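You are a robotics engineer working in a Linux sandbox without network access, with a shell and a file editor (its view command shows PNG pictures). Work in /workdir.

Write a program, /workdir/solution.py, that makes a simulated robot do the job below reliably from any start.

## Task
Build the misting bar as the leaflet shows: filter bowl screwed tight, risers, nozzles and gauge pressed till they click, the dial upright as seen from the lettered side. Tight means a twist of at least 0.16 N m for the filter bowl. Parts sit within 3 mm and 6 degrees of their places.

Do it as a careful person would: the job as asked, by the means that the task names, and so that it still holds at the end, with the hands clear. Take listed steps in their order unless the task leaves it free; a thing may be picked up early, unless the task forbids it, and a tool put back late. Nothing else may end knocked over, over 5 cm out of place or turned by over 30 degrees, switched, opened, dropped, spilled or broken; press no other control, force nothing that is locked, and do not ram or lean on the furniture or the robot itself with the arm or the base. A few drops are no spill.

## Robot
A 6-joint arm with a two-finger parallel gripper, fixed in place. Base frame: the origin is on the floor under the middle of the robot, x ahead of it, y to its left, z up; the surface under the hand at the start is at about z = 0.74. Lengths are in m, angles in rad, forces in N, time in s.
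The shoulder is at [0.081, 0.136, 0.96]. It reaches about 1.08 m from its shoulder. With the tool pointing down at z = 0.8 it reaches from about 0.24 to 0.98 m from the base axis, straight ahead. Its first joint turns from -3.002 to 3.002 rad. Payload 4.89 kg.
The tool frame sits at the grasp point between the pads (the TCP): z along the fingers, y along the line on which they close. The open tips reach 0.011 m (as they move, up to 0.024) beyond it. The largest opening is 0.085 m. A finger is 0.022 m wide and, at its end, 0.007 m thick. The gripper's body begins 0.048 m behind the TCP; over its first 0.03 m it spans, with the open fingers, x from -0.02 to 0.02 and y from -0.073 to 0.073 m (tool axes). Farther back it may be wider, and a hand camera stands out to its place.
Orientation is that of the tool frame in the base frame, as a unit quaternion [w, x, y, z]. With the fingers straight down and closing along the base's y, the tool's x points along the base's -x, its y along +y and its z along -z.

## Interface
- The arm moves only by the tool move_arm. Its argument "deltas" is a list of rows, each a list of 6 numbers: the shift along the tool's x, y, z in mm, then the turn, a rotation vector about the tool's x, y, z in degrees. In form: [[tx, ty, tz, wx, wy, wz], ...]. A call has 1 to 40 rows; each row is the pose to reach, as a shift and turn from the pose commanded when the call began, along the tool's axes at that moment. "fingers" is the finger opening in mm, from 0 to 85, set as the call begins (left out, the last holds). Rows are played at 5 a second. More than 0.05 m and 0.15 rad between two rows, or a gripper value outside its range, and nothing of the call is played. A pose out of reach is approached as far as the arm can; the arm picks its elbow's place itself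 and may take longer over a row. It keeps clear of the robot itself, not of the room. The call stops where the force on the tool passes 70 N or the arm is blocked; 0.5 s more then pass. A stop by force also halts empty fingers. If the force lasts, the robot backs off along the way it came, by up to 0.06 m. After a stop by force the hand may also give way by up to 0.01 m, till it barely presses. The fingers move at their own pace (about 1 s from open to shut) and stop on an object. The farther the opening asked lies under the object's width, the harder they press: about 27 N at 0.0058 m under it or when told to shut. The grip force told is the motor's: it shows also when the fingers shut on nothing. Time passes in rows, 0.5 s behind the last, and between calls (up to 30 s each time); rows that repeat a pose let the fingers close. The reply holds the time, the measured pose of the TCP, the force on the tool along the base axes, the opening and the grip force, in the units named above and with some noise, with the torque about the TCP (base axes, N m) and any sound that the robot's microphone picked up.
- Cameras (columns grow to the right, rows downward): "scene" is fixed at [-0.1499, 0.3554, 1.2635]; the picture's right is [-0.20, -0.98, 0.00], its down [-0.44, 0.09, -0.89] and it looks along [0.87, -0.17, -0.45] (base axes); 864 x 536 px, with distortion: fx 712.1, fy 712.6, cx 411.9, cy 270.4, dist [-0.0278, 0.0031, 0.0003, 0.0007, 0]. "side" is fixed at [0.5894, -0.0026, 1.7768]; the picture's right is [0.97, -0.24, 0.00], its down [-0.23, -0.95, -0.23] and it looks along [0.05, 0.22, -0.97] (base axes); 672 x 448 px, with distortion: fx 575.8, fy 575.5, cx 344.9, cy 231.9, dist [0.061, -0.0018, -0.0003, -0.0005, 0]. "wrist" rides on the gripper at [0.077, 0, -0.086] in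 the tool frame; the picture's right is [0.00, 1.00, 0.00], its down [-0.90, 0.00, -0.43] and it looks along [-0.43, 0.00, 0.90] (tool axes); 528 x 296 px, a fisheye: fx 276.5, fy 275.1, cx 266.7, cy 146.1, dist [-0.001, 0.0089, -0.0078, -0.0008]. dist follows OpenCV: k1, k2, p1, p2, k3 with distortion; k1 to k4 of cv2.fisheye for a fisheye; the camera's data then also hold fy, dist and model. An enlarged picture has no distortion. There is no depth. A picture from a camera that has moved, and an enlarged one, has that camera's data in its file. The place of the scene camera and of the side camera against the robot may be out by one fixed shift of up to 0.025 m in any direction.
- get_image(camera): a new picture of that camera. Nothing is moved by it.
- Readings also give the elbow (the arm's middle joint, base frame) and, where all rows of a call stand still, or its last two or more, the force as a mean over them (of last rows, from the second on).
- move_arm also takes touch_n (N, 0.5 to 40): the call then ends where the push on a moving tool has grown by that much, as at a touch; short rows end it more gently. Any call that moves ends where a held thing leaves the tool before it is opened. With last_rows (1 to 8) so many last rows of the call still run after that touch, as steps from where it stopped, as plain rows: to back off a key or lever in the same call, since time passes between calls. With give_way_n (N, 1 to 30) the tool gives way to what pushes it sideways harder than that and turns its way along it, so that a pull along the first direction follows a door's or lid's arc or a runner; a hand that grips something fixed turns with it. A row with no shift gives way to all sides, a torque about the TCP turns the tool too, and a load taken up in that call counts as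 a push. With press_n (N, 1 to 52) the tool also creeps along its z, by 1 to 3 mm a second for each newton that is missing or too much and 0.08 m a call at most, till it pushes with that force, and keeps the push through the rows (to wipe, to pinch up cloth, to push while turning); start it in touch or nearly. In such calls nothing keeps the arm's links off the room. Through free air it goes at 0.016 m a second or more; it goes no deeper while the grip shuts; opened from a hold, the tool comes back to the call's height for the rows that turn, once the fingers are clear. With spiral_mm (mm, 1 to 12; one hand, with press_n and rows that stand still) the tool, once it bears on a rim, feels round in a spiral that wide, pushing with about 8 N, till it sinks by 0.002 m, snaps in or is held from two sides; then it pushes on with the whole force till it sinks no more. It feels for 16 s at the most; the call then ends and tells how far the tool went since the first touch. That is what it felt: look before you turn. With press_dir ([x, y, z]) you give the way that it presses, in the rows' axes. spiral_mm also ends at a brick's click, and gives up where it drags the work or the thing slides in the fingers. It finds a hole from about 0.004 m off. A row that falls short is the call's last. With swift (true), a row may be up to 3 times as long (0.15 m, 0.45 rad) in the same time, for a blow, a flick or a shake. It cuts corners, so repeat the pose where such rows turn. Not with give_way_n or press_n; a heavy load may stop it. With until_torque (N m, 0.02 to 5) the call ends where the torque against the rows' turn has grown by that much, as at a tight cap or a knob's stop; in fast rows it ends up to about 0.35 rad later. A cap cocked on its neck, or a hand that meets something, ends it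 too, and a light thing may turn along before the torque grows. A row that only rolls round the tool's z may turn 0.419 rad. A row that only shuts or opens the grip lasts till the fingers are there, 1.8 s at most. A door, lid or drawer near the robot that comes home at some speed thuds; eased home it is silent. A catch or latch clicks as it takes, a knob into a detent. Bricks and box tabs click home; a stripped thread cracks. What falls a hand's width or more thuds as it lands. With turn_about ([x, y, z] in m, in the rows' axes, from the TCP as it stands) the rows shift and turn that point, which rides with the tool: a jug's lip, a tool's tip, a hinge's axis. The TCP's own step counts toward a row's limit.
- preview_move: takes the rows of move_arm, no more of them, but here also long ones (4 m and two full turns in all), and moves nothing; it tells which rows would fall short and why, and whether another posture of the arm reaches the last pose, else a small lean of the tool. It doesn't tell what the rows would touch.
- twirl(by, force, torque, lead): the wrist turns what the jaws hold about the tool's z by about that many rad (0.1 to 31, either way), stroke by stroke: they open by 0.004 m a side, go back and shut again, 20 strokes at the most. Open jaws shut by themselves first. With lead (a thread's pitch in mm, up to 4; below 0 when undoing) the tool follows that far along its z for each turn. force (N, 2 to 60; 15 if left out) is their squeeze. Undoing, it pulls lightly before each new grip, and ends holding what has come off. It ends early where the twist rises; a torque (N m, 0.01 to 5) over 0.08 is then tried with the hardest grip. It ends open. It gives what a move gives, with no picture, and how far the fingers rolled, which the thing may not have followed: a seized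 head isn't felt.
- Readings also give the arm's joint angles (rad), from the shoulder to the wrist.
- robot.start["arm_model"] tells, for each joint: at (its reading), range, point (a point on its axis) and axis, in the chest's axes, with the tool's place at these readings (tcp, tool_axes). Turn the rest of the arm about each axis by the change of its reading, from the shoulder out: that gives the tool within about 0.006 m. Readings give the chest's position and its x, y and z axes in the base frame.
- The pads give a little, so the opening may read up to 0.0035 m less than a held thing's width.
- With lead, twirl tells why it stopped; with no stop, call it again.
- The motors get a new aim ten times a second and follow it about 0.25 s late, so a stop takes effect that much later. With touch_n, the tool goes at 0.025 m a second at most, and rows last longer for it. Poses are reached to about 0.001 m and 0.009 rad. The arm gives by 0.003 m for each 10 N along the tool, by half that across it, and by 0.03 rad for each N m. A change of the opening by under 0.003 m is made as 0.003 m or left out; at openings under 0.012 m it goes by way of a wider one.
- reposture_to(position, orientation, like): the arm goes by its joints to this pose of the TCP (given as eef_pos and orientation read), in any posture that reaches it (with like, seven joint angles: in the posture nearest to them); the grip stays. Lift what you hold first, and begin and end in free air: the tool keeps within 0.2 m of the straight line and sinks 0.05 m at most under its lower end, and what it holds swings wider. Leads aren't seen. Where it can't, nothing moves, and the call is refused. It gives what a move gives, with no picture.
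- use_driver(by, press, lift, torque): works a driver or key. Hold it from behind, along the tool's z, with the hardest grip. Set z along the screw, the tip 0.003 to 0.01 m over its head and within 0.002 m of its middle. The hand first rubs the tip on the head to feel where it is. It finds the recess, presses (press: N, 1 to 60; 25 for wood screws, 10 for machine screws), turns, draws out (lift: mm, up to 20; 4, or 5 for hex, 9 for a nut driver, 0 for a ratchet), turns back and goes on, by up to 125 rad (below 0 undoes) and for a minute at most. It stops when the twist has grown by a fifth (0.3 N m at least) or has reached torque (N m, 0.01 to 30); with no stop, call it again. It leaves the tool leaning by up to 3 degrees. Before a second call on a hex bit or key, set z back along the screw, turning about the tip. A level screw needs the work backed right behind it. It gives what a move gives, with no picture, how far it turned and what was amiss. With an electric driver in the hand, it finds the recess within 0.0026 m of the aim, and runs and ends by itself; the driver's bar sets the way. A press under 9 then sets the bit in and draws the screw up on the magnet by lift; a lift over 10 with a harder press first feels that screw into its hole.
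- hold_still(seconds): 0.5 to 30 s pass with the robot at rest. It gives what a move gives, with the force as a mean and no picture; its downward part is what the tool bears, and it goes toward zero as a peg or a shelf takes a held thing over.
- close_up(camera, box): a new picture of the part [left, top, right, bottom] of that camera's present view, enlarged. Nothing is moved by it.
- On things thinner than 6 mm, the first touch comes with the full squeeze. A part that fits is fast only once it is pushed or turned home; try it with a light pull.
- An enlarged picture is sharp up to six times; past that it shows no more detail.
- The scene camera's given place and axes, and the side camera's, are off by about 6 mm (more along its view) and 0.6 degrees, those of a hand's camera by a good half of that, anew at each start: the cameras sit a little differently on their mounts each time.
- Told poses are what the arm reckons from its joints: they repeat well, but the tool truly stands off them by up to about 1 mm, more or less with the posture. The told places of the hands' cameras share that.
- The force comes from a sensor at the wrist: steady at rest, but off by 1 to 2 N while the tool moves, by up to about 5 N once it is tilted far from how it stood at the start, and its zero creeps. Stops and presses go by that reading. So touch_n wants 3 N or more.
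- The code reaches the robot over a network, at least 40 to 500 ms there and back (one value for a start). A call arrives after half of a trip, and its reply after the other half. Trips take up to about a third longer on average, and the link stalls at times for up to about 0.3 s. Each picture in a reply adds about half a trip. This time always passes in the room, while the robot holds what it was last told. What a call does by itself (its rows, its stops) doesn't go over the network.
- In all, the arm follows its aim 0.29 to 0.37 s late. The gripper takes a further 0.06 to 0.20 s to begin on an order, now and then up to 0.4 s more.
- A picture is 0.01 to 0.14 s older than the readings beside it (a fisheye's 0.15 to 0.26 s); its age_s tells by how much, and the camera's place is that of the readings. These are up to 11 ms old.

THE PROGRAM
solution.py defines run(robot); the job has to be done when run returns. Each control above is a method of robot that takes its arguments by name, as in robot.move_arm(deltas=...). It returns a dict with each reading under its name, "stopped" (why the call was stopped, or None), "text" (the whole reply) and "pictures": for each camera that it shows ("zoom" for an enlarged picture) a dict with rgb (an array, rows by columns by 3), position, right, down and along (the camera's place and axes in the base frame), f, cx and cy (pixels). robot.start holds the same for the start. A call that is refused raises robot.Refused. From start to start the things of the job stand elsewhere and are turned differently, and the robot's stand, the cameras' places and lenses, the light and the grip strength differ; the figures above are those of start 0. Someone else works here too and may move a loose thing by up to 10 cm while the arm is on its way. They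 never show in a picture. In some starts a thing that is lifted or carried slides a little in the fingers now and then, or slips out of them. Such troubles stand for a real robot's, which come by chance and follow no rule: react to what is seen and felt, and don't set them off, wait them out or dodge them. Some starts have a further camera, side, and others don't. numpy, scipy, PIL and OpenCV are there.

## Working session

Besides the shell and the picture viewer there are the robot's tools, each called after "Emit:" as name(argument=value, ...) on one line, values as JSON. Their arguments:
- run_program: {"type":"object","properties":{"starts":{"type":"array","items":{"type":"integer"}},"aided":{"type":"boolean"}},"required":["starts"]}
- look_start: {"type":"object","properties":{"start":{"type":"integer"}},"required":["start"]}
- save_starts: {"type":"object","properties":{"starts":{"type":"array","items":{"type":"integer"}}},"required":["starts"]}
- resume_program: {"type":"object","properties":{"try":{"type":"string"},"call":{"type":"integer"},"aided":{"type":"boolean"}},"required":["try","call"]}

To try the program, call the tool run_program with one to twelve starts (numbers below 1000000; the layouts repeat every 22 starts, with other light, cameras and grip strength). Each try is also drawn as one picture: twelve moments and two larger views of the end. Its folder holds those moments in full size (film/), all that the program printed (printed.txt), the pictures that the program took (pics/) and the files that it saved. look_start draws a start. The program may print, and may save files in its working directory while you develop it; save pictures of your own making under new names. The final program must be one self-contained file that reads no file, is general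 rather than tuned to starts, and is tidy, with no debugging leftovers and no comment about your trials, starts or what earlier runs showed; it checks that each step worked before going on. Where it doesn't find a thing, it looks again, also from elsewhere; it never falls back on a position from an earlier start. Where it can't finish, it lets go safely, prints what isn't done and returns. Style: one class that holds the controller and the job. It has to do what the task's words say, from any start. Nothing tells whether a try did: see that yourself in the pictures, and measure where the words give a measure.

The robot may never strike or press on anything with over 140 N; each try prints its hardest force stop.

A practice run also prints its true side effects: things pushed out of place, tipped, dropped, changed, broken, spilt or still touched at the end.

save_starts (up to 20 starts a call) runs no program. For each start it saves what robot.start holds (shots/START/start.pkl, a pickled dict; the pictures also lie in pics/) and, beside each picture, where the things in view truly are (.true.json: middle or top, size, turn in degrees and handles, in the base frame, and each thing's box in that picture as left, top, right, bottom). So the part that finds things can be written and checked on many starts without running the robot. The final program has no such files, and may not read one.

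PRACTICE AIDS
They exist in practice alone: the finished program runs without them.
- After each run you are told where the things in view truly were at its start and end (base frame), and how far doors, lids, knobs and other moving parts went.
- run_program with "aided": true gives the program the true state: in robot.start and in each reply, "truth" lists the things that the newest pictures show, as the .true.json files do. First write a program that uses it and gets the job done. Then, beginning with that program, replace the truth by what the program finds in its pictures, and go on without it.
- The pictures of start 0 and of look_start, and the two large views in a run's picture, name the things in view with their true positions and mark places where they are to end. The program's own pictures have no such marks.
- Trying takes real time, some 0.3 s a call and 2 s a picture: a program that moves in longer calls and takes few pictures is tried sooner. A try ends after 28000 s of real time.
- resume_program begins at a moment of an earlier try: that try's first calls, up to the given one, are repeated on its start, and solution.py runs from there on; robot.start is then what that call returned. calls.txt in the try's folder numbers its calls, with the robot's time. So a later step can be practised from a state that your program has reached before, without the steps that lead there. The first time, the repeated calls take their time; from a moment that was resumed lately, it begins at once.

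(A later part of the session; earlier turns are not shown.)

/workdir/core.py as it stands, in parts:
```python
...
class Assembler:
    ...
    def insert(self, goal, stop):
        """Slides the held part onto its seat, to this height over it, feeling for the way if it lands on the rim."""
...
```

Emit:
run_program(starts=[3000,3001,3002,3003,3004,3005,3006,3007,3008,3009,3010,3011])

```text
start 3000: the program ran to its end; ended at 802 s after 367 calls; force stops 0; side effects: none; picture: runs/054_start3000/film.png
truly, at the start (base frame, m): nozzle strainer middle [0.486, -0.657, 0.752], turned -19.0 degrees; nozzle strainer middle [0.5, -0.345, 0.752], turned 29.0 degrees; nozzle strainer middle [0.573, -0.655, 0.752], turned -120.0 degrees; nozzle strainer middle [0.687, -0.607, 0.752], turned -129.0 degrees; filter cartridge middle [0.618, -0.578, 0.763], turned 37.0 degrees; blue riser middle [0.45, -0.158, 0.799], turned -90.0 degrees; blue mist nozzle middle [0.695, -0.145, 0.751], turned -139.0 degrees; red riser middle [0.45, -0.054, 0.784], turned -90.0 degrees; red mist nozzle middle [0.551, 0.0, 0.751], turned -98.0 degrees; green riser middle [0.45, -0.106, 0.807], turned -90.0 degrees; green mist nozzle middle [0.569, -0.057, 0.751], turned -140.0 degrees; yellow riser middle [0.45, -0.21, 0.792], turned -90.0 degrees; yellow mist nozzle middle [0.36, -0.313, 0.751], turned 50.0 degrees; pressure gauge middle [0.372, -0.168, 0.761], turned -96.0 degrees; filter bowl middle [0.403, -0.564, 0.762], turned -154.0 degrees; mesh pot middle [0.61, 0.181, 0.793], turned -90.0 degrees
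truly, at the end (base frame, m): nozzle strainer middle [0.58, -0.289, 0.889], turned 11.0 degrees; nozzle strainer middle [0.581, -0.234, 0.844], turned 44.0 degrees; nozzle strainer middle [0.58, -0.345, 0.859], turned -106.0 degrees; nozzle strainer middle [0.58, -0.179, 0.874], turned -115.0 degrees; filter cartridge middle [0.58, -0.466, 0.809], turned 38.0 degrees; blue riser middle [0.58, -0.179, 0.828], turned -90.0 degrees; blue mist nozzle middle [0.58, -0.179, 0.881], turned -6.0 degrees; red riser middle [0.58, -0.234, 0.813], turned -105.0 degrees; red mist nozzle middle [0.58, -0.234, 0.851], turned 165.0 degrees; green riser middle [0.58, -0.289, 0.835], turned -105.0 degrees; green mist nozzle middle [0.58, -0.289, 0.896], turned 115.0 degrees; yellow riser middle [0.58, -0.344, 0.82], turned -88.0 degrees; yellow mist nozzle middle [0.579, -0.344, 0.867], turned 151.0 degrees; pressure gauge middle [0.58, -0.402, 0.799], turned -90.0 degrees; filter bowl middle [0.58, -0.466, 0.809], turned 150.0 degrees; misting manifold middle [0.58, -0.332, 0.77], turned -90.0 degrees
blue nozzle: it is not where it was
The misting bar is built.

start 3001: the program ran to its end; ended at 920 s after 387 calls; force stops 0; side effects: none; picture: runs/054_start3001/film.png
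truly, at the start (base frame, m): nozzle strainer middle [0.312, 0.779, 0.752], turned 94.0 degrees; nozzle strainer middle [0.162, 0.459, 0.752], turned 63.0 degrees; nozzle strainer middle [0.059, 0.6, 0.752], turned -115.0 degrees; nozzle strainer middle [0.525, 0.596, 0.752], turned 6.0 degrees; filter cartridge middle [0.415, 0.592, 0.763], turned 153.0 degrees; blue riser middle [0.158, 0.55, 0.799], turned 0.0 degrees; blue mist nozzle middle [0.112, 0.765, 0.751], turned 142.0 degrees; red riser middle [0.054, 0.55, 0.784], turned 0.0 degrees; red mist nozzle middle [-0.082, 0.699, 0.751], turned 134.0 degrees; green riser middle [0.106, 0.55, 0.807], turned 0.0 degrees; green mist nozzle middle [0.029, 0.701, 0.751], turned -91.0 degrees; yellow riser middle [0.21, 0.55, 0.792], turned 0.0 degrees; yellow mist nozzle middle [0.158, 0.599, 0.751], turned 84.0 degrees; pressure gauge middle [0.464, 0.775, 0.761], turned 173.0 degrees; filter bowl middle [0.57, 0.776, 0.762], turned -138.0 degrees
truly, at the end (base frame, m): nozzle strainer middle [0.178, 0.68, 0.874], turned 94.0 degrees; nozzle strainer middle [0.289, 0.68, 0.889], turned 63.0 degrees; nozzle strainer middle [0.343, 0.68, 0.859], turned -130.0 degrees; nozzle strainer middle [0.233, 0.68, 0.844], turned 36.0 degrees; filter cartridge middle [0.465, 0.68, 0.809], turned 151.0 degrees; blue riser middle [0.179, 0.68, 0.828], turned 0.0 degrees; blue mist nozzle middle [0.179, 0.68, 0.881], turned 21.0 degrees; red riser middle [0.234, 0.68, 0.813], turned -15.0 degrees; red mist nozzle middle [0.234, 0.68, 0.851], turned -104.0 degrees; green riser middle [0.289, 0.68, 0.835], turned -14.0 degrees; green mist nozzle middle [0.289, 0.679, 0.896], turned -152.0 degrees; yellow riser middle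 [0.344, 0.679, 0.82], turned 0.0 degrees; yellow mist nozzle middle [0.344, 0.679, 0.866], turned -105.0 degrees; pressure gauge middle [0.402, 0.679, 0.799], turned 0.0 degrees; filter bowl middle [0.466, 0.679, 0.809], turned -95.0 degrees; misting manifold middle [0.331, 0.679, 0.77], turned 0.0 degrees
The misting bar is built.

start 3002: the program ran to its end; ended at 888 s after 391 calls; force stops 0; side effects: none; picture: runs/054_start3002/film.png
truly, at the start (base frame, m): nozzle strainer middle [0.281, 0.851, 0.752], turned -120.0 degrees; nozzle strainer middle [0.795, 0.741, 0.752], turned 85.0 degrees; nozzle strainer middle [0.639, 0.523, 0.752], turned -83.0 degrees; nozzle strainer middle [0.429, 0.632, 0.752], turned 22.0 degrees; filter cartridge middle [0.703, 0.796, 0.763], turned 90.0 degrees; blue riser middle [0.308, 0.6, 0.799], turned 0.0 degrees; blue mist nozzle middle [0.144, 0.572, 0.751], turned -114.0 degrees; red riser middle [0.204, 0.6, 0.784], turned 0.0 degrees; red mist nozzle middle [0.075, 0.757, 0.751], turned 19.0 degrees; green riser middle [0.256, 0.6, 0.807], turned 0.0 degrees; green mist nozzle middle [0.405, 0.538, 0.751], turned -16.0 degrees; yellow riser middle [0.36, 0.6, 0.792], turned 0.0 degrees; yellow mist nozzle middle [0.33, 0.859, 0.751], turned -92.0 degrees; pressure gauge middle [0.522, 0.851, 0.761], turned 8.0 degrees; filter bowl middle [0.388, 0.838, 0.762], turned -81.0 degrees; pumice jug middle [0.059, 0.606, 0.803], turned -90.0 degrees
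truly, at the end (base frame, m): nozzle strainer middle [0.438, 0.73, 0.889], turned -135.0 degrees; nozzle strainer middle [0.328, 0.73, 0.874], turned 115.0 degrees; nozzle strainer middle [0.384, 0.731, 0.844], turned -53.0 degrees; nozzle strainer middle [0.493, 0.73, 0.859], turned 21.0 degrees; filter cartridge middle [0.616, 0.73, 0.809], turned 90.0 degrees; blue riser middle [0.329, 0.73, 0.828], turned 0.0 degrees; blue mist nozzle middle [0.329, 0.73, 0.881], turned -73.0 degrees; red riser middle [0.384, 0.73, 0.813], turned -15.0 degrees; red mist nozzle middle [0.384, 0.73, 0.851], turned -86.0 degrees; green riser middle [0.439, 0.73, 0.835], turned 0.0 degrees; green mist nozzle middle [0.439, 0.73, 0.896], turned -120.0 degrees; yellow riser middle [0.494, 0.73, 0.82], turned 0.0 degrees; yellow mist nozzle middle [0.494, 0.73, 0.866], turned -103.0 degrees; pressure gauge middle [0.552, 0.73, 0.799], turned 0.0 degrees; filter bowl middle [0.616, 0.73, 0.809], turned -127.0 degrees; misting manifold middle [0.481, 0.73, 0.77], turned 0.0 degrees
The misting bar is built.

start 3003: the program ran to its end; ended at 881 s after 387 calls; force stops 0; side effects: none; picture: runs/054_start3003/film.png
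truly, at the start (base frame, m): nozzle strainer middle [0.366, 0.648, 0.752], turned -18.0 degrees; nozzle strainer middle [0.558, 0.549, 0.752], turned 129.0 degrees; nozzle strainer middle [0.484, 0.81, 0.752], turned -61.0 degrees; nozzle strainer middle [0.621, 0.664, 0.752], turned 97.0 degrees; filter cartridge middle [0.607, 0.613, 0.763], turned 50.0 degrees; blue riser middle [0.208, 0.6, 0.799], turned 0.0 degrees; blue mist nozzle middle [0.194, 0.824, 0.751], turned 79.0 degrees; red riser middle [0.104, 0.6, 0.784], turned 0.0 degrees; red mist nozzle middle [0.262, 0.846, 0.751], turned 6.0 degrees; green riser middle [0.156, 0.6, 0.807], turned 0.0 degrees; green mist nozzle middle [0.2, 0.543, 0.751], turned 167.0 degrees; yellow riser middle [0.26, 0.6, 0.792], turned 0.0 degrees; yellow mist nozzle middle [0.292, 0.499, 0.751], turned 136.0 degrees; pressure gauge middle [0.065, 0.517, 0.761], turned -108.0 degrees; filter bowl middle [0.557, 0.823, 0.762], turned -178.0 degrees
truly, at the end (base frame, m): nozzle strainer middle [0.394, 0.729, 0.859], turned -18.0 degrees; nozzle strainer middle [0.339, 0.729, 0.889], turned 143.0 degrees; nozzle strainer middle [0.229, 0.729, 0.874], turned -46.0 degrees; nozzle strainer middle [0.284, 0.729, 0.844], turned 112.0 degrees; filter cartridge middle [0.516, 0.729, 0.809], turned 37.0 degrees; blue riser middle [0.229, 0.73, 0.828], turned -1.0 degrees; blue mist nozzle middle [0.229, 0.73, 0.881], turned -70.0 degrees; red riser middle [0.284, 0.73, 0.813], turned -16.0 degrees; red mist nozzle middle [0.284, 0.73, 0.851], turned -68.0 degrees; green riser middle [0.339, 0.729, 0.835], turned -16.0 degrees; green mist nozzle middle [0.339, 0.73, 0.896], turned -146.0 degrees; yellow riser middle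 [0.394, 0.729, 0.82], turned 1.0 degrees; yellow mist nozzle middle [0.394, 0.729, 0.866], turned -79.0 degrees; pressure gauge middle [0.452, 0.729, 0.799], turned 0.0 degrees; filter bowl middle [0.516, 0.729, 0.809], turned -41.0 degrees; misting manifold middle [0.382, 0.729, 0.77], turned 0.0 degrees
cartridge: it slipped out of the fingers
The misting bar is built.

start 3004: the program ran to its end; ended at 818 s after 383 calls; force stops 0; side effects: none; picture: runs/054_start3004/film.png
truly, at the start (base frame, m): nozzle strainer middle [0.257, 0.817, 0.752], turned 30.0 degrees; nozzle strainer middle [0.538, 0.65, 0.752], turned -15.0 degrees; nozzle strainer middle [0.371, 0.823, 0.752], turned 86.0 degrees; nozzle strainer middle [0.565, 0.545, 0.752], turned 69.0 degrees; filter cartridge middle [0.643, 0.582, 0.763], turned -106.0 degrees; blue riser middle [0.258, 0.6, 0.799], turned 0.0 degrees; blue mist nozzle middle [0.178, 0.682, 0.751], turned 0.0 degrees; red riser middle [0.154, 0.6, 0.784], turned 0.0 degrees; red mist nozzle middle [0.217, 0.865, 0.751], turned -77.0 degrees; green riser middle [0.206, 0.6, 0.807], turned 0.0 degrees; green mist nozzle middle [0.375, 0.642, 0.751], turned 96.0 degrees; yellow riser middle [0.31, 0.6, 0.792], turned 0.0 degrees; yellow mist nozzle middle [0.306, 0.84, 0.751], turned 145.0 degrees; pressure gauge middle [0.277, 0.521, 0.761], turned -160.0 degrees; filter bowl middle [0.704, 0.701, 0.762], turned 44.0 degrees
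truly, at the end (base frame, m): nozzle strainer middle [0.279, 0.73, 0.874], turned 29.0 degrees; nozzle strainer middle [0.334, 0.73, 0.844], turned 0.0 degrees; nozzle strainer middle [0.389, 0.73, 0.889], turned 86.0 degrees; nozzle strainer middle [0.444, 0.731, 0.859], turned 84.0 degrees; filter cartridge middle [0.567, 0.731, 0.809], turned -90.0 degrees; blue riser middle [0.279, 0.73, 0.828], turned -1.0 degrees; blue mist nozzle middle [0.279, 0.73, 0.881], turned -134.0 degrees; red riser middle [0.334, 0.73, 0.813], turned -16.0 degrees; red mist nozzle middle [0.334, 0.73, 0.851], turned -113.0 degrees; green riser middle [0.389, 0.73, 0.835], turned -14.0 degrees; green mist nozzle middle [0.389, 0.73, 0.896], turned -169.0 degrees; yellow riser middle [0.444, 0.73, 0.82], turned -1.0 degrees; yellow mist nozzle middle [0.444, 0.73, 0.866], turned -110.0 degrees; pressure gauge middle [0.502, 0.73, 0.799], turned -1.0 degrees; filter bowl middle [0.566, 0.73, 0.809], turned -127.0 degrees; misting manifold middle [0.432, 0.73, 0.77], turned 0.0 degrees
The misting bar is built.

start 3005: the program ran to its end; ended at 2 s after 2 calls; force stops 0; side effects: none; picture: runs/054_start3005/film.png
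truly, at the start (base frame, m): nozzle strainer middle [0.251, -0.381, 0.752], turned -137.0 degrees; nozzle strainer middle [0.457, -0.572, 0.752], turned -69.0 degrees; nozzle strainer middle [0.104, -0.523, 0.752], turned -12.0 degrees; nozzle strainer middle [0.155, -0.926, 0.752], turned -153.0 degrees; filter cartridge middle [0.037, -0.623, 0.763], turned -129.0 degrees; blue riser middle [0.277, -0.501, 0.799], turned -135.0 degrees; blue mist nozzle middle [0.485, -0.507, 0.751], turned 9.0 degrees; red riser middle [0.351, -0.427, 0.784], turned -135.0 degrees; red mist nozzle middle [0.523, -0.578, 0.751], turned -54.0 degrees; green riser middle [0.314, -0.464, 0.807], turned -135.0 degrees; green mist nozzle middle [0.345, -0.806, 0.751], turned 65.0 degrees; yellow riser middle [0.241, -0.537, 0.792], turned -135.0 degrees; yellow mist nozzle middle [0.61, -0.715, 0.751], turned -58.0 degrees; pressure gauge middle [0.375, -0.755, 0.761], turned 55.0 degrees; filter bowl middle [0.071, -0.895, 0.762], turned 96.0 degrees
truly, at the end (base frame, m): nozzle strainer middle [0.251, -0.381, 0.752], turned -137.0 degrees; nozzle strainer middle [0.457, -0.572, 0.752], turned -69.0 degrees; nozzle strainer middle [0.104, -0.523, 0.752], turned -12.0 degrees; nozzle strainer middle [0.155, -0.926, 0.752], turned -153.0 degrees; filter cartridge middle [0.037, -0.623, 0.763], turned -129.0 degrees; blue riser middle [0.277, -0.501, 0.799], turned -135.0 degrees; blue mist nozzle middle [0.485, -0.507, 0.751], turned 9.0 degrees; red riser middle [0.351, -0.427, 0.784], turned -135.0 degrees; red mist nozzle middle [0.523, -0.578, 0.751], turned -54.0 degrees; green riser middle [0.314, -0.464, 0.807], turned -135.0 degrees; green mist nozzle middle [0.345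, -0.806, 0.751], turned 65.0 degrees; yellow riser middle [0.241, -0.537, 0.792], turned -135.0 degrees; yellow mist nozzle middle [0.61, -0.715, 0.751], turned -58.0 degrees; pressure gauge middle [0.375, -0.755, 0.761], turned 55.0 degrees; filter bowl middle [0.071, -0.895, 0.762], turned 96.0 degrees
Stopped: the robot refused: it found no way there; nothing moved
Not fitted: cartridge, bowl, gauge, red riser, yellow riser, blue riser, green riser, strainer, strainer, strainer, strainer, red nozzle, yellow nozzle, blue nozzle, green nozzle.

start 3006: the program ran to its end; ended at 828 s after 433 calls; force stops 0; side effects: none; picture: runs/054_start3006/film.png
truly, at the start (base frame, m): nozzle strainer middle [0.256, 0.55, 0.752], turned -134.0 degrees; nozzle strainer middle [0.378, 0.861, 0.752], turned -8.0 degrees; nozzle strainer middle [0.55, 0.695, 0.752], turned 165.0 degrees; nozzle strainer middle [0.59, 0.554, 0.752], turned 157.0 degrees; filter cartridge middle [0.389, 0.58, 0.763], turned 117.0 degrees; blue riser middle [0.258, 0.65, 0.799], turned 0.0 degrees; blue mist nozzle middle [0.256, 0.607, 0.751], turned -65.0 degrees; red riser middle [0.154, 0.65, 0.784], turned 0.0 degrees; red mist nozzle middle [0.314, 0.878, 0.751], turned -19.0 degrees; green riser middle [0.206, 0.65, 0.807], turned 0.0 degrees; green mist nozzle middle [0.18, 0.757, 0.751], turned 11.0 degrees; yellow riser middle [0.31, 0.65, 0.792], turned 0.0 degrees; yellow mist nozzle middle [0.154, 0.847, 0.751], turned 14.0 degrees; pressure gauge middle [0.705, 0.573, 0.761], turned -140.0 degrees; filter bowl middle [0.699, 0.66, 0.762], turned 15.0 degrees; pumice jug middle [0.009, 0.656, 0.803], turned -90.0 degrees
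truly, at the end (base frame, m): nozzle strainer middle [0.39, 0.779, 0.889], turned -135.0 degrees; nozzle strainer middle [0.279, 0.78, 0.874], turned -8.0 degrees; nozzle strainer middle [0.334, 0.78, 0.844], turned -177.0 degrees; nozzle strainer middle [0.444, 0.779, 0.859], turned 172.0 degrees; filter cartridge middle [0.567, 0.779, 0.809], turned 132.0 degrees; blue riser middle [0.279, 0.78, 0.828], turned 0.0 degrees; blue mist nozzle middle [0.279, 0.78, 0.881], turned -114.0 degrees; red riser middle [0.334, 0.78, 0.813], turned -15.0 degrees; red mist nozzle middle [0.334, 0.78, 0.851], turned -119.0 degrees; green riser middle [0.389, 0.78, 0.835], turned -15.0 degrees; green mist nozzle middle [0.389, 0.779, 0.896], turned -173.0 degrees; yellow riser middle [0.444, 0.779, 0.82], turned 0.0 degrees; yellow mist nozzle middle [0.444, 0.779, 0.866], turned -105.0 degrees; pressure gauge middle [0.502, 0.779, 0.799], turned 0.0 degrees; filter bowl middle [0.566, 0.779, 0.809], turned -117.0 degrees; misting manifold middle [0.432, 0.779, 0.77], turned 0.0 degrees
The misting bar is built.

start 3007: the program ran to its end; ended at 504 s after 212 calls; force stops 0; side effects: none; picture: runs/054_start3007/film.png
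truly, at the start (base frame, m): nozzle strainer middle [0.684, 0.551, 0.752], turned -1.0 degrees; nozzle strainer middle [0.452, 0.752, 0.752], turned -84.0 degrees; nozzle strainer middle [0.512, 0.263, 0.752], turned -124.0 degrees; nozzle strainer middle [0.745, 0.353, 0.752], turned 15.0 degrees; filter cartridge middle [0.596, 0.66, 0.763], turned 133.0 degrees; blue riser middle [0.359, 0.56, 0.799], turned -45.0 degrees; blue mist nozzle middle [0.559, 0.432, 0.751], turned -34.0 degrees; red riser middle [0.286, 0.634, 0.784], turned -45.0 degrees; red mist nozzle middle [0.373, 0.703, 0.751], turned -51.0 degrees; green riser middle [0.322, 0.597, 0.807], turned -45.0 degrees; green mist nozzle middle [0.313, 0.709, 0.751], turned 61.0 degrees; yellow riser middle [0.396, 0.523, 0.792], turned -45.0 degrees; yellow mist nozzle middle [0.291, 0.53, 0.751], turned 140.0 degrees; pressure gauge middle [0.704, 0.237, 0.761], turned -159.0 degrees; filter bowl middle [0.853, 0.382, 0.762], turned -171.0 degrees; misting manifold middle [0.574, 0.529, 0.77], turned -45.0 degrees
truly, at the end (base frame, m): nozzle strainer middle [0.684, 0.551, 0.752], turned -1.0 degrees; nozzle strainer middle [0.452, 0.752, 0.752], turned -84.0 degrees; nozzle strainer middle [0.512, 0.263, 0.752], turned -124.0 degrees; nozzle strainer middle [0.745, 0.353, 0.752], turned 15.0 degrees; filter cartridge middle [0.669, 0.435, 0.809], turned 119.0 degrees; blue riser middle [0.359, 0.56, 0.799], turned -45.0 degrees; blue mist nozzle middle [0.559, 0.432, 0.751], turned -34.0 degrees; red riser middle [0.286, 0.634, 0.784], turned -45.0 degrees; red mist nozzle middle [0.373, 0.703, 0.751], turned -51.0 degrees; green riser middle [0.322, 0.597, 0.807], turned -45.0 degrees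; green mist nozzle middle [0.313, 0.709, 0.751], turned 61.0 degrees; yellow riser middle [0.396, 0.523, 0.792], turned -45.0 degrees; yellow mist nozzle middle [0.291, 0.53, 0.751], turned 140.0 degrees; pressure gauge middle [0.704, 0.237, 0.761], turned -159.0 degrees; filter bowl middle [0.853, 0.382, 0.762], turned -171.0 degrees; leaflet middle [0.808, 0.669, 0.873], turned -44.0 degrees
bowl: there is no way to grasp it
bowl: there is no way to grasp it
bowl: there is no way to grasp it
bowl: there is no way to grasp it
bowl: there is no way to grasp it
bowl: there is no way to grasp it
bowl: there is no way to grasp it
bowl: there is no way to grasp it
bowl: there is no way to grasp it
bowl: there is no way to grasp it
bowl: there is no way to grasp it
bowl: there is no way to grasp it
bowl: there is no way to grasp it
bowl: there is no way to grasp it
bowl: there is no way to grasp it
bowl: there is no way to grasp it
bowl: there is no way to grasp it
bowl: there is no way to grasp it
bowl: there is no way to grasp it
bowl: there is no way to grasp it
bowl: there is no way to grasp it
bowl: there is no way to grasp it
bowl: there is no way to grasp it
bowl: there is no way to grasp it
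Not fitted: bowl, gauge, red riser, yellow riser, blue riser, green riser, strainer, strainer, strainer, strainer, red nozzle, yellow nozzle, blue nozzle, green nozzle.

start 3008: the program ran to its end; ended at 956 s after 437 calls; force stops 0; side effects: none; picture: runs/054_start3008/film.png
truly, at the start (base frame, m): nozzle strainer middle [0.253, 0.6, 0.752], turned 44.0 degrees; nozzle strainer middle [0.619, 0.7, 0.752], turned -111.0 degrees; nozzle strainer middle [0.39, 0.493, 0.752], turned 78.0 degrees; nozzle strainer middle [0.514, 0.477, 0.752], turned -97.0 degrees; filter cartridge middle [0.603, 0.771, 0.763], turned -135.0 degrees; blue riser middle [0.208, 0.55, 0.799], turned 0.0 degrees; blue mist nozzle middle [0.438, 0.588, 0.751], turned 145.0 degrees; red riser middle [0.104, 0.55, 0.784], turned 0.0 degrees; red mist nozzle middle [0.028, 0.744, 0.751], turned 162.0 degrees; green riser middle [0.156, 0.55, 0.807], turned 0.0 degrees; green mist nozzle middle [0.155, 0.622, 0.751], turned -144.0 degrees; yellow riser middle [0.26, 0.55, 0.792], turned 0.0 degrees; yellow mist nozzle middle [0.248, 0.507, 0.751], turned -57.0 degrees; pressure gauge middle [0.036, 0.661, 0.761], turned 38.0 degrees; filter bowl middle [0.631, 0.616, 0.762], turned 69.0 degrees; pumice jug middle [-0.041, 0.556, 0.803], turned -90.0 degrees
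truly, at the end (base frame, m): nozzle strainer middle [0.23, 0.68, 0.874], turned 45.0 degrees; nozzle strainer middle [0.395, 0.68, 0.859], turned -88.0 degrees; nozzle strainer middle [0.34, 0.68, 0.889], turned 66.0 degrees; nozzle strainer middle [0.284, 0.68, 0.844], turned -67.0 degrees; filter cartridge middle [0.517, 0.679, 0.809], turned -135.0 degrees; blue riser middle [0.229, 0.68, 0.828], turned 0.0 degrees; blue mist nozzle middle [0.229, 0.68, 0.881], turned -20.0 degrees; red riser middle [0.284, 0.68, 0.813], turned -15.0 degrees; red mist nozzle middle [0.284, 0.68, 0.851], turned -54.0 degrees; green riser middle [0.339, 0.68, 0.835], turned -14.0 degrees; green mist nozzle middle [0.339, 0.68, 0.896], turned -85.0 degrees; yellow riser middle [0.394, 0.68, 0.82], turned 1.0 degrees; yellow mist nozzle middle [0.394, 0.68, 0.866], turned -90.0 degrees; pressure gauge middle [0.452, 0.68, 0.799], turned 0.0 degrees; filter bowl middle [0.516, 0.68, 0.809], turned -96.0 degrees; misting manifold middle [0.382, 0.68, 0.77], turned 0.0 degrees
red nozzle: the fingers did not close on it
red nozzle: it is not where it was
The misting bar is built.

start 3009: the program ran to its end; ended at 929 s after 438 calls; force stops 0; side effects: none; picture: runs/054_start3009/film.png
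truly, at the start (base frame, m): nozzle strainer middle [0.214, 0.54, 0.752], turned -124.0 degrees; nozzle strainer middle [0.264, 0.862, 0.752], turned 113.0 degrees; nozzle strainer middle [0.655, 0.657, 0.752], turned -5.0 degrees; nozzle strainer middle [0.692, 0.614, 0.752], turned -153.0 degrees; filter cartridge middle [0.651, 0.777, 0.763], turned -47.0 degrees; blue riser middle [0.258, 0.65, 0.799], turned 0.0 degrees; blue mist nozzle middle [0.131, 0.854, 0.751], turned 88.0 degrees; red riser middle [0.154, 0.65, 0.784], turned 0.0 degrees; red mist nozzle middle [0.103, 0.729, 0.751], turned 55.0 degrees; green riser middle [0.206, 0.65, 0.807], turned 0.0 degrees; green mist nozzle middle [0.087, 0.591, 0.751], turned 16.0 degrees; yellow riser middle [0.31, 0.65, 0.792], turned 0.0 degrees; yellow mist nozzle middle [0.347, 0.882, 0.751], turned -170.0 degrees; pressure gauge middle [0.486, 0.621, 0.761], turned -8.0 degrees; filter bowl middle [0.467, 0.876, 0.762], turned -15.0 degrees; pumice jug middle [0.009, 0.656, 0.803], turned -90.0 degrees
truly, at the end (base frame, m): nozzle strainer middle [0.389, 0.781, 0.889], turned -124.0 degrees; nozzle strainer middle [0.279, 0.78, 0.874], turned 113.0 degrees; nozzle strainer middle [0.334, 0.78, 0.844], turned 11.0 degrees; nozzle strainer middle [0.444, 0.781, 0.859], turned -124.0 degrees; filter cartridge middle [0.566, 0.78, 0.809], turned -46.0 degrees; blue riser middle [0.279, 0.78, 0.828], turned 0.0 degrees; blue mist nozzle middle [0.279, 0.779, 0.882], turned -93.0 degrees; red riser middle [0.334, 0.78, 0.813], turned -14.0 degrees; red mist nozzle middle [0.334, 0.78, 0.851], turned -110.0 degrees; green riser middle [0.389, 0.78, 0.835], turned -15.0 degrees; green mist nozzle middle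 [0.389, 0.78, 0.896], turned -117.0 degrees; yellow riser middle [0.444, 0.78, 0.82], turned 0.0 degrees; yellow mist nozzle middle [0.444, 0.78, 0.866], turned -90.0 degrees; pressure gauge middle [0.502, 0.78, 0.799], turned 0.0 degrees; filter bowl middle [0.566, 0.78, 0.809], turned -123.0 degrees; misting manifold middle [0.432, 0.78, 0.77], turned 0.0 degrees
blue nozzle: it slipped out of the fingers
The misting bar is built.

start 3010: the program ran to its end; ended at 822 s after 414 calls; force stops 0; side effects: none; picture: runs/054_start3010/film.png
truly, at the start (base frame, m): nozzle strainer middle [0.309, 0.885, 0.752], turned 171.0 degrees; nozzle strainer middle [0.354, 0.71, 0.752], turned -168.0 degrees; nozzle strainer middle [0.591, 0.639, 0.752], turned -13.0 degrees; nozzle strainer middle [0.232, 0.571, 0.752], turned 48.0 degrees; filter cartridge middle [0.62, 0.714, 0.763], turned 102.0 degrees; blue riser middle [0.208, 0.65, 0.799], turned 0.0 degrees; blue mist nozzle middle [0.098, 0.8, 0.751], turned 174.0 degrees; red riser middle [0.104, 0.65, 0.784], turned 0.0 degrees; red mist nozzle middle [0.307, 0.551, 0.751], turned -100.0 degrees; green riser middle [0.156, 0.65, 0.807], turned 0.0 degrees; green mist nozzle middle [0.0, 0.942, 0.751], turned 70.0 degrees; yellow riser middle [0.26, 0.65, 0.792], turned 0.0 degrees; yellow mist nozzle middle [0.161, 0.726, 0.751], turned -82.0 degrees; pressure gauge middle [0.019, 0.791, 0.761], turned -4.0 degrees; filter bowl middle [0.655, 0.8, 0.762], turned -14.0 degrees; pumice jug middle [-0.041, 0.656, 0.803], turned -90.0 degrees
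truly, at the end (base frame, m): nozzle strainer middle [0.394, 0.78, 0.859], turned 156.0 degrees; nozzle strainer middle [0.229, 0.779, 0.874], turned -152.0 degrees; nozzle strainer middle [0.284, 0.78, 0.844], turned 16.0 degrees; nozzle strainer middle [0.339, 0.78, 0.889], turned 48.0 degrees; filter cartridge middle [0.517, 0.78, 0.809], turned 117.0 degrees; blue riser middle [0.229, 0.78, 0.828], turned 0.0 degrees; blue mist nozzle middle [0.229, 0.78, 0.881], turned -61.0 degrees; red riser middle [0.284, 0.78, 0.813], turned -15.0 degrees; red mist nozzle middle [0.284, 0.78, 0.851], turned -100.0 degrees; green riser middle [0.339, 0.78, 0.835], turned -15.0 degrees; green mist nozzle middle [0.339, 0.78, 0.896], turned -170.0 degrees; yellow riser middle [0.394, 0.78, 0.82], turned 0.0 degrees; yellow mist nozzle middle [0.394, 0.78, 0.866], turned -111.0 degrees; pressure gauge middle [0.452, 0.78, 0.799], turned -1.0 degrees; filter bowl middle [0.516, 0.78, 0.809], turned -112.0 degrees; misting manifold middle [0.381, 0.78, 0.77], turned 0.0 degrees
The misting bar is built.

start 3011: the program ran to its end; ended at 803 s after 382 calls; force stops 0; side effects: none; picture: runs/054_start3011/film.png
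truly, at the start (base frame, m): nozzle strainer middle [0.315, 0.803, 0.752], turned -159.0 degrees; nozzle strainer middle [0.783, 0.564, 0.752], turned 83.0 degrees; nozzle strainer middle [0.475, 0.756, 0.752], turned 12.0 degrees; nozzle strainer middle [0.519, 0.798, 0.752], turned -141.0 degrees; filter cartridge middle [0.548, 0.591, 0.763], turned -172.0 degrees; blue riser middle [0.308, 0.55, 0.799], turned 0.0 degrees; blue mist nozzle middle [0.265, 0.709, 0.751], turned -109.0 degrees; red riser middle [0.204, 0.55, 0.784], turned 0.0 degrees; red mist nozzle middle [0.15, 0.843, 0.751], turned -161.0 degrees; green riser middle [0.256, 0.55, 0.807], turned 0.0 degrees; green mist nozzle middle [0.226, 0.656, 0.751], turned -8.0 degrees; yellow riser middle [0.36, 0.55, 0.792], turned 0.0 degrees; yellow mist nozzle middle [0.232, 0.598, 0.751], turned 102.0 degrees; pressure gauge middle [0.482, 0.466, 0.761], turned -53.0 degrees; filter bowl middle [0.639, 0.776, 0.762], turned -27.0 degrees; pumice jug middle [0.059, 0.556, 0.803], turned -90.0 degrees
truly, at the end (base frame, m): nozzle strainer middle [0.33, 0.68, 0.874], turned -160.0 degrees; nozzle strainer middle [0.385, 0.681, 0.844], turned 97.0 degrees; nozzle strainer middle [0.44, 0.68, 0.889], turned 12.0 degrees; nozzle strainer middle [0.495, 0.68, 0.859], turned -156.0 degrees; filter cartridge middle [0.616, 0.681, 0.809], turned -172.0 degrees; blue riser middle [0.329, 0.68, 0.828], turned 0.0 degrees; blue mist nozzle middle [0.329, 0.68, 0.881], turned -77.0 degrees; red riser middle [0.384, 0.68, 0.813], turned -15.0 degrees; red mist nozzle middle [0.384, 0.68, 0.851], turned -108.0 degrees; green riser middle [0.439, 0.68, 0.835], turned 0.0 degrees; green mist nozzle middle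 [0.439, 0.68, 0.896], turned -143.0 degrees; yellow riser middle [0.494, 0.68, 0.82], turned -2.0 degrees; yellow mist nozzle middle [0.494, 0.68, 0.866], turned -92.0 degrees; pressure gauge middle [0.552, 0.68, 0.799], turned 0.0 degrees; filter bowl middle [0.616, 0.68, 0.809], turned -95.0 degrees; misting manifold middle [0.482, 0.68, 0.77], turned 0.0 degrees
bowl: it is not where it was
The misting bar is built.
```

```bash
cd /workdir; cat runs/054_start3005/calls.txt; ls runs/054_start3005 runs/054_start3007; ls runs/054_start3007/pics | head -80 | tr '\n' ' '; sed -n 45,70p runs/054_start3007/calls.txt
```

```text
1 1.9 s move_arm
runs/054_start3005:
calls.txt
film
film.png
pics
printed.txt
solution.py

runs/054_start3007:
calls.txt
film
film.png
pics
printed.txt
solution.py
000_scene.json 000_scene.png 000_side.json 000_side.png 000_wrist.json 000_wrist.png 002_zoom.json 002_zoom.png 004_zoom.json 004_zoom.png 007_zoom.json 007_zoom.png 009_zoom.json 009_zoom.png 010_zoom.json 010_zoom.png 013_zoom.json 013_zoom.png 014_zoom.json 014_zoom.png 016_zoom.json 016_zoom.png 017_zoom.json 017_zoom.png 020_zoom.json 020_zoom.png 021_zoom.json 021_zoom.png 023_zoom.json 023_zoom.png 024_zoom.json 024_zoom.png 027_zoom.json 027_zoom.png 028_zoom.json 028_zoom.png 030_zoom.json 030_zoom.png 031_zoom.json 031_zoom.png 034_zoom.json 034_zoom.png 036_zoom.json 036_zoom.png 039_zoom.json 039_zoom.png 042_zoom.json 042_zoom.png 044_zoom.json 044_zoom.png 052_zoom.json 052_zoom.png 059_zoom.json 059_zoom.png 062_zoom.json 062_zoom.png 064_zoom.json 064_zoom.png 066_zoom.json 066_zoom.png 069_zoom.json 069_zoom.png 071_zoom.json 071_zoom.png 074_zoom.json 074_zoom.png 076_zoom.json 076_zoom.png 079_zoom.json 079_zoom.png 081_zoom.json 081_zoom.png 083_zoom.json 083_zoom.png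 086_zoom.json 086_zoom.png 089_zoom.json 089_zoom.png 091_zoom.json 091_zoom.png 45 91.7 s move_arm
46 93.0 s move_arm
47 94.7 s move_arm
48 96.3 s move_arm
49 96.4 s close_up
50 98.8 s move_arm
51 98.9 s close_up
52 102.5 s move_arm
53 102.5 s close_up
54 103.9 s move_arm
55 104.0 s close_up
56 107.6 s move_arm
57 107.7 s close_up
58 112.1 s move_arm
59 112.1 s close_up
60 114.1 s move_arm
61 114.2 s close_up
62 118.6 s move_arm
63 118.7 s close_up
64 121.1 s move_arm
65 121.1 s close_up
66 123.1 s move_arm
67 123.2 s close_up
68 126.8 s move_arm
69 126.8 s close_up
70 128.2 s move_arm
```

View /workdir/runs/054_start3007/film.png

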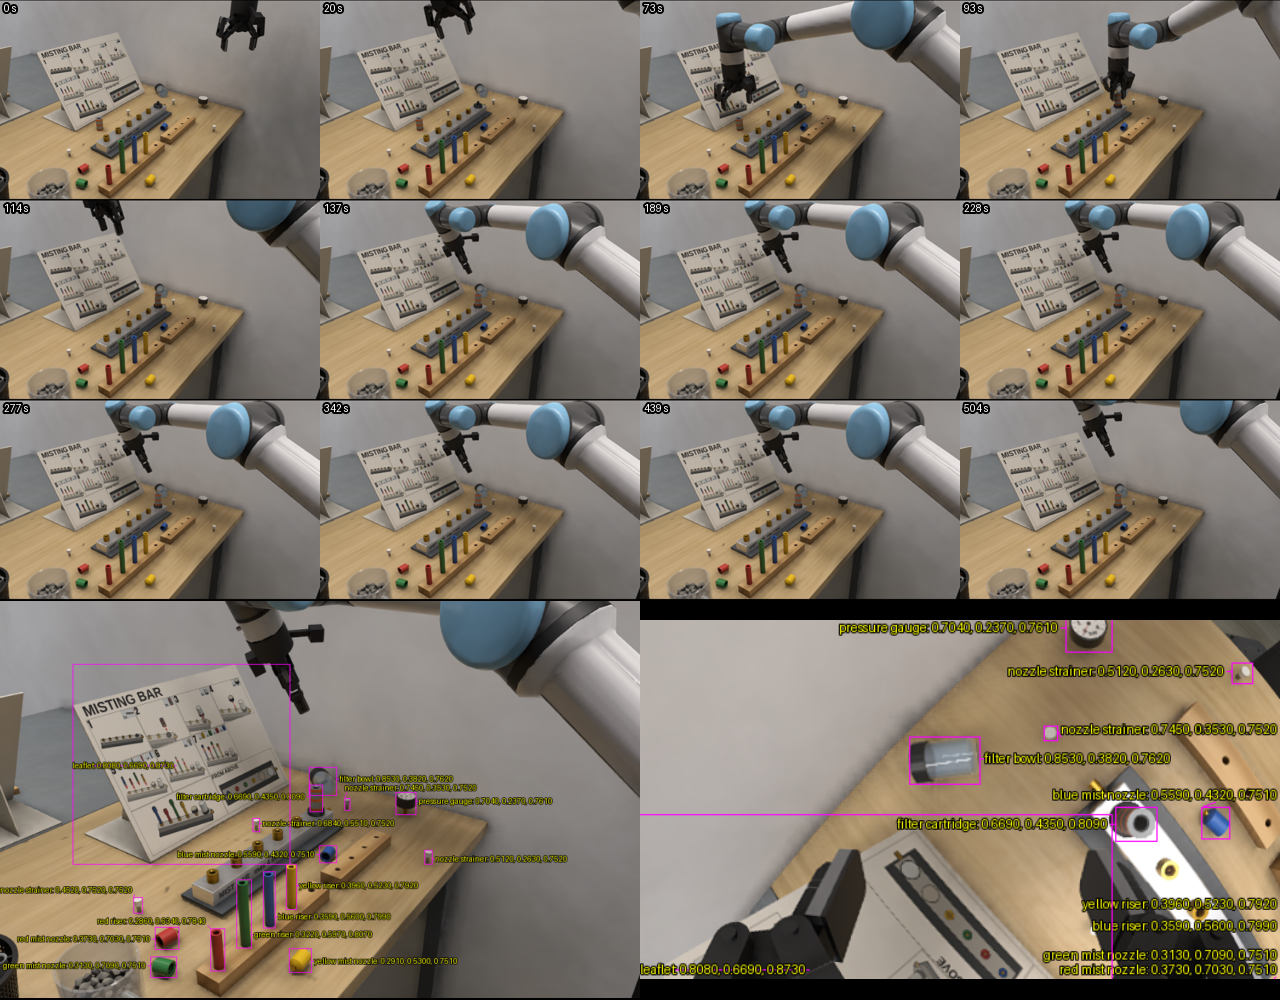

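View /workdir/runs/054_start3005/film.png

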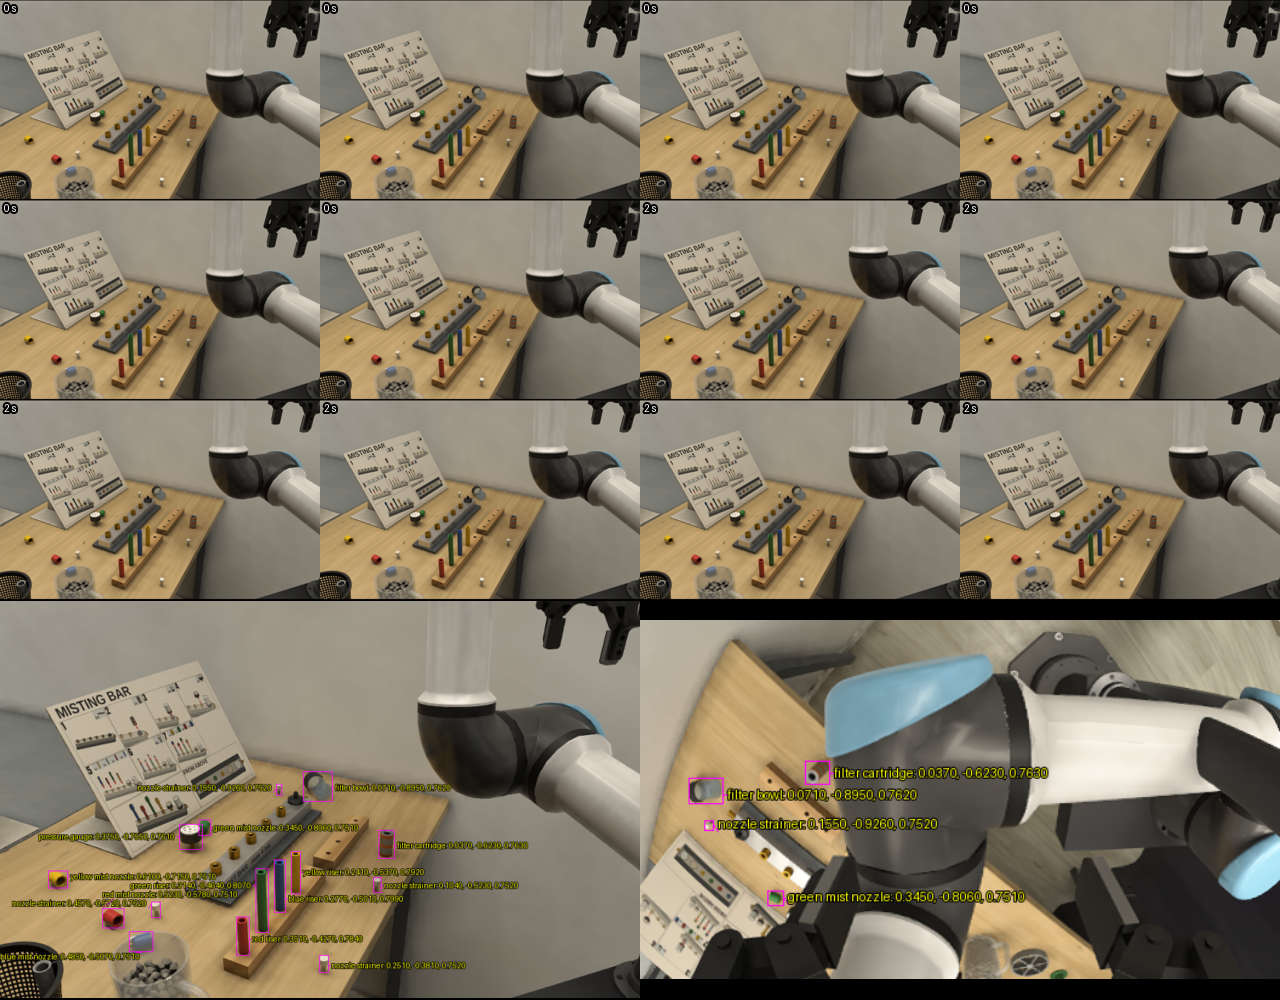

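```bash
cd /workdir; cp solution.py solution_054.py; cat > solution.py <<'E'
import sys; sys.path.insert(0,'/workdir')
import devlog
def run(robot): devlog.run(robot,keep=True,only=2)
E
ls shots | tr '\n' ' '
```

```text
0 1 10 1001 1003 1004 1011 1013 1015 1023 1025 1026 1033 1035 1037 1045 1047 1048 1055 1057 1059 1067 1069 1070 1077 1079 1089 1091 1099 11 1101 1111 1113 1121 1123 1135 1143 1145 1157 1165 1167 1179 1187 1189 12 1201 1209 1211 1223 1231 1233 1245 1253 1255 1267 1275 1277 1289 1297 13 1311 1319 1333 1341 1355 1363 1377 1385 1399 14 1407 1421 1429 1443 1451 1465 1473 1495 15 1517 1539 1561 1583 16 1605 1627 1649 17 18 19 2 20 21 22 23 24 25 3 307 4 5 6 7 8 9 991 993 
```

Emit:
run_program(starts=[3007], aided=true)

```text
start 3007: the program ran to its end; ended at 234 s after 101 calls; force stops 0; side effects: none; picture: runs/055_start3007/film.png
truly, at the start (base frame, m): nozzle strainer middle [0.684, 0.551, 0.752], turned -1.0 degrees; nozzle strainer middle [0.452, 0.752, 0.752], turned -84.0 degrees; nozzle strainer middle [0.512, 0.263, 0.752], turned -124.0 degrees; nozzle strainer middle [0.745, 0.353, 0.752], turned 15.0 degrees; filter cartridge middle [0.596, 0.66, 0.763], turned 133.0 degrees; blue riser middle [0.359, 0.56, 0.799], turned -45.0 degrees; blue mist nozzle middle [0.559, 0.432, 0.751], turned -34.0 degrees; red riser middle [0.286, 0.634, 0.784], turned -45.0 degrees; red mist nozzle middle [0.373, 0.703, 0.751], turned -51.0 degrees; green riser middle [0.322, 0.597, 0.807], turned -45.0 degrees; green mist nozzle middle [0.313, 0.709, 0.751], turned 61.0 degrees; yellow riser middle [0.396, 0.523, 0.792], turned -45.0 degrees; yellow mist nozzle middle [0.291, 0.53, 0.751], turned 140.0 degrees;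 pressure gauge middle [0.704, 0.237, 0.761], turned -159.0 degrees; filter bowl middle [0.853, 0.382, 0.762], turned -171.0 degrees; misting manifold middle [0.574, 0.529, 0.77], turned -45.0 degrees
truly, at the end (base frame, m): nozzle strainer middle [0.684, 0.551, 0.752], turned -1.0 degrees; nozzle strainer middle [0.452, 0.752, 0.752], turned -84.0 degrees; nozzle strainer middle [0.512, 0.263, 0.752], turned -124.0 degrees; nozzle strainer middle [0.745, 0.353, 0.752], turned 15.0 degrees; filter cartridge middle [0.668, 0.434, 0.809], turned 120.0 degrees; blue riser middle [0.359, 0.56, 0.799], turned -45.0 degrees; blue mist nozzle middle [0.559, 0.432, 0.751], turned -34.0 degrees; red riser middle [0.286, 0.634, 0.784], turned -45.0 degrees; red mist nozzle middle [0.373, 0.703, 0.751], turned -51.0 degrees; green riser middle [0.322, 0.597, 0.807], turned -45.0 degrees; green mist nozzle middle [0.313, 0.709, 0.751], turned 61.0 degrees; yellow riser middle [0.396, 0.523, 0.792], turned -45.0 degrees; yellow mist nozzle middle [0.291, 0.53, 0.751], turned 140.0 degrees; pressure gauge middle [0.704, 0.237, 0.761], turned -159.0 degrees; filter bowl middle [0.669, 0.434, 0.809], turned 158.0 degrees; misting manifold middle [0.574, 0.529, 0.77], turned -45.0 degrees
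calls 101 pics 29 clock 234 real 208 cpu 59
```

Emit:
save_starts(starts=[3005])

```text
shots/3005: start.pkl, pics/000_scene.true.json, pics/000_wrist.true.json, pics/000_side.true.json
```

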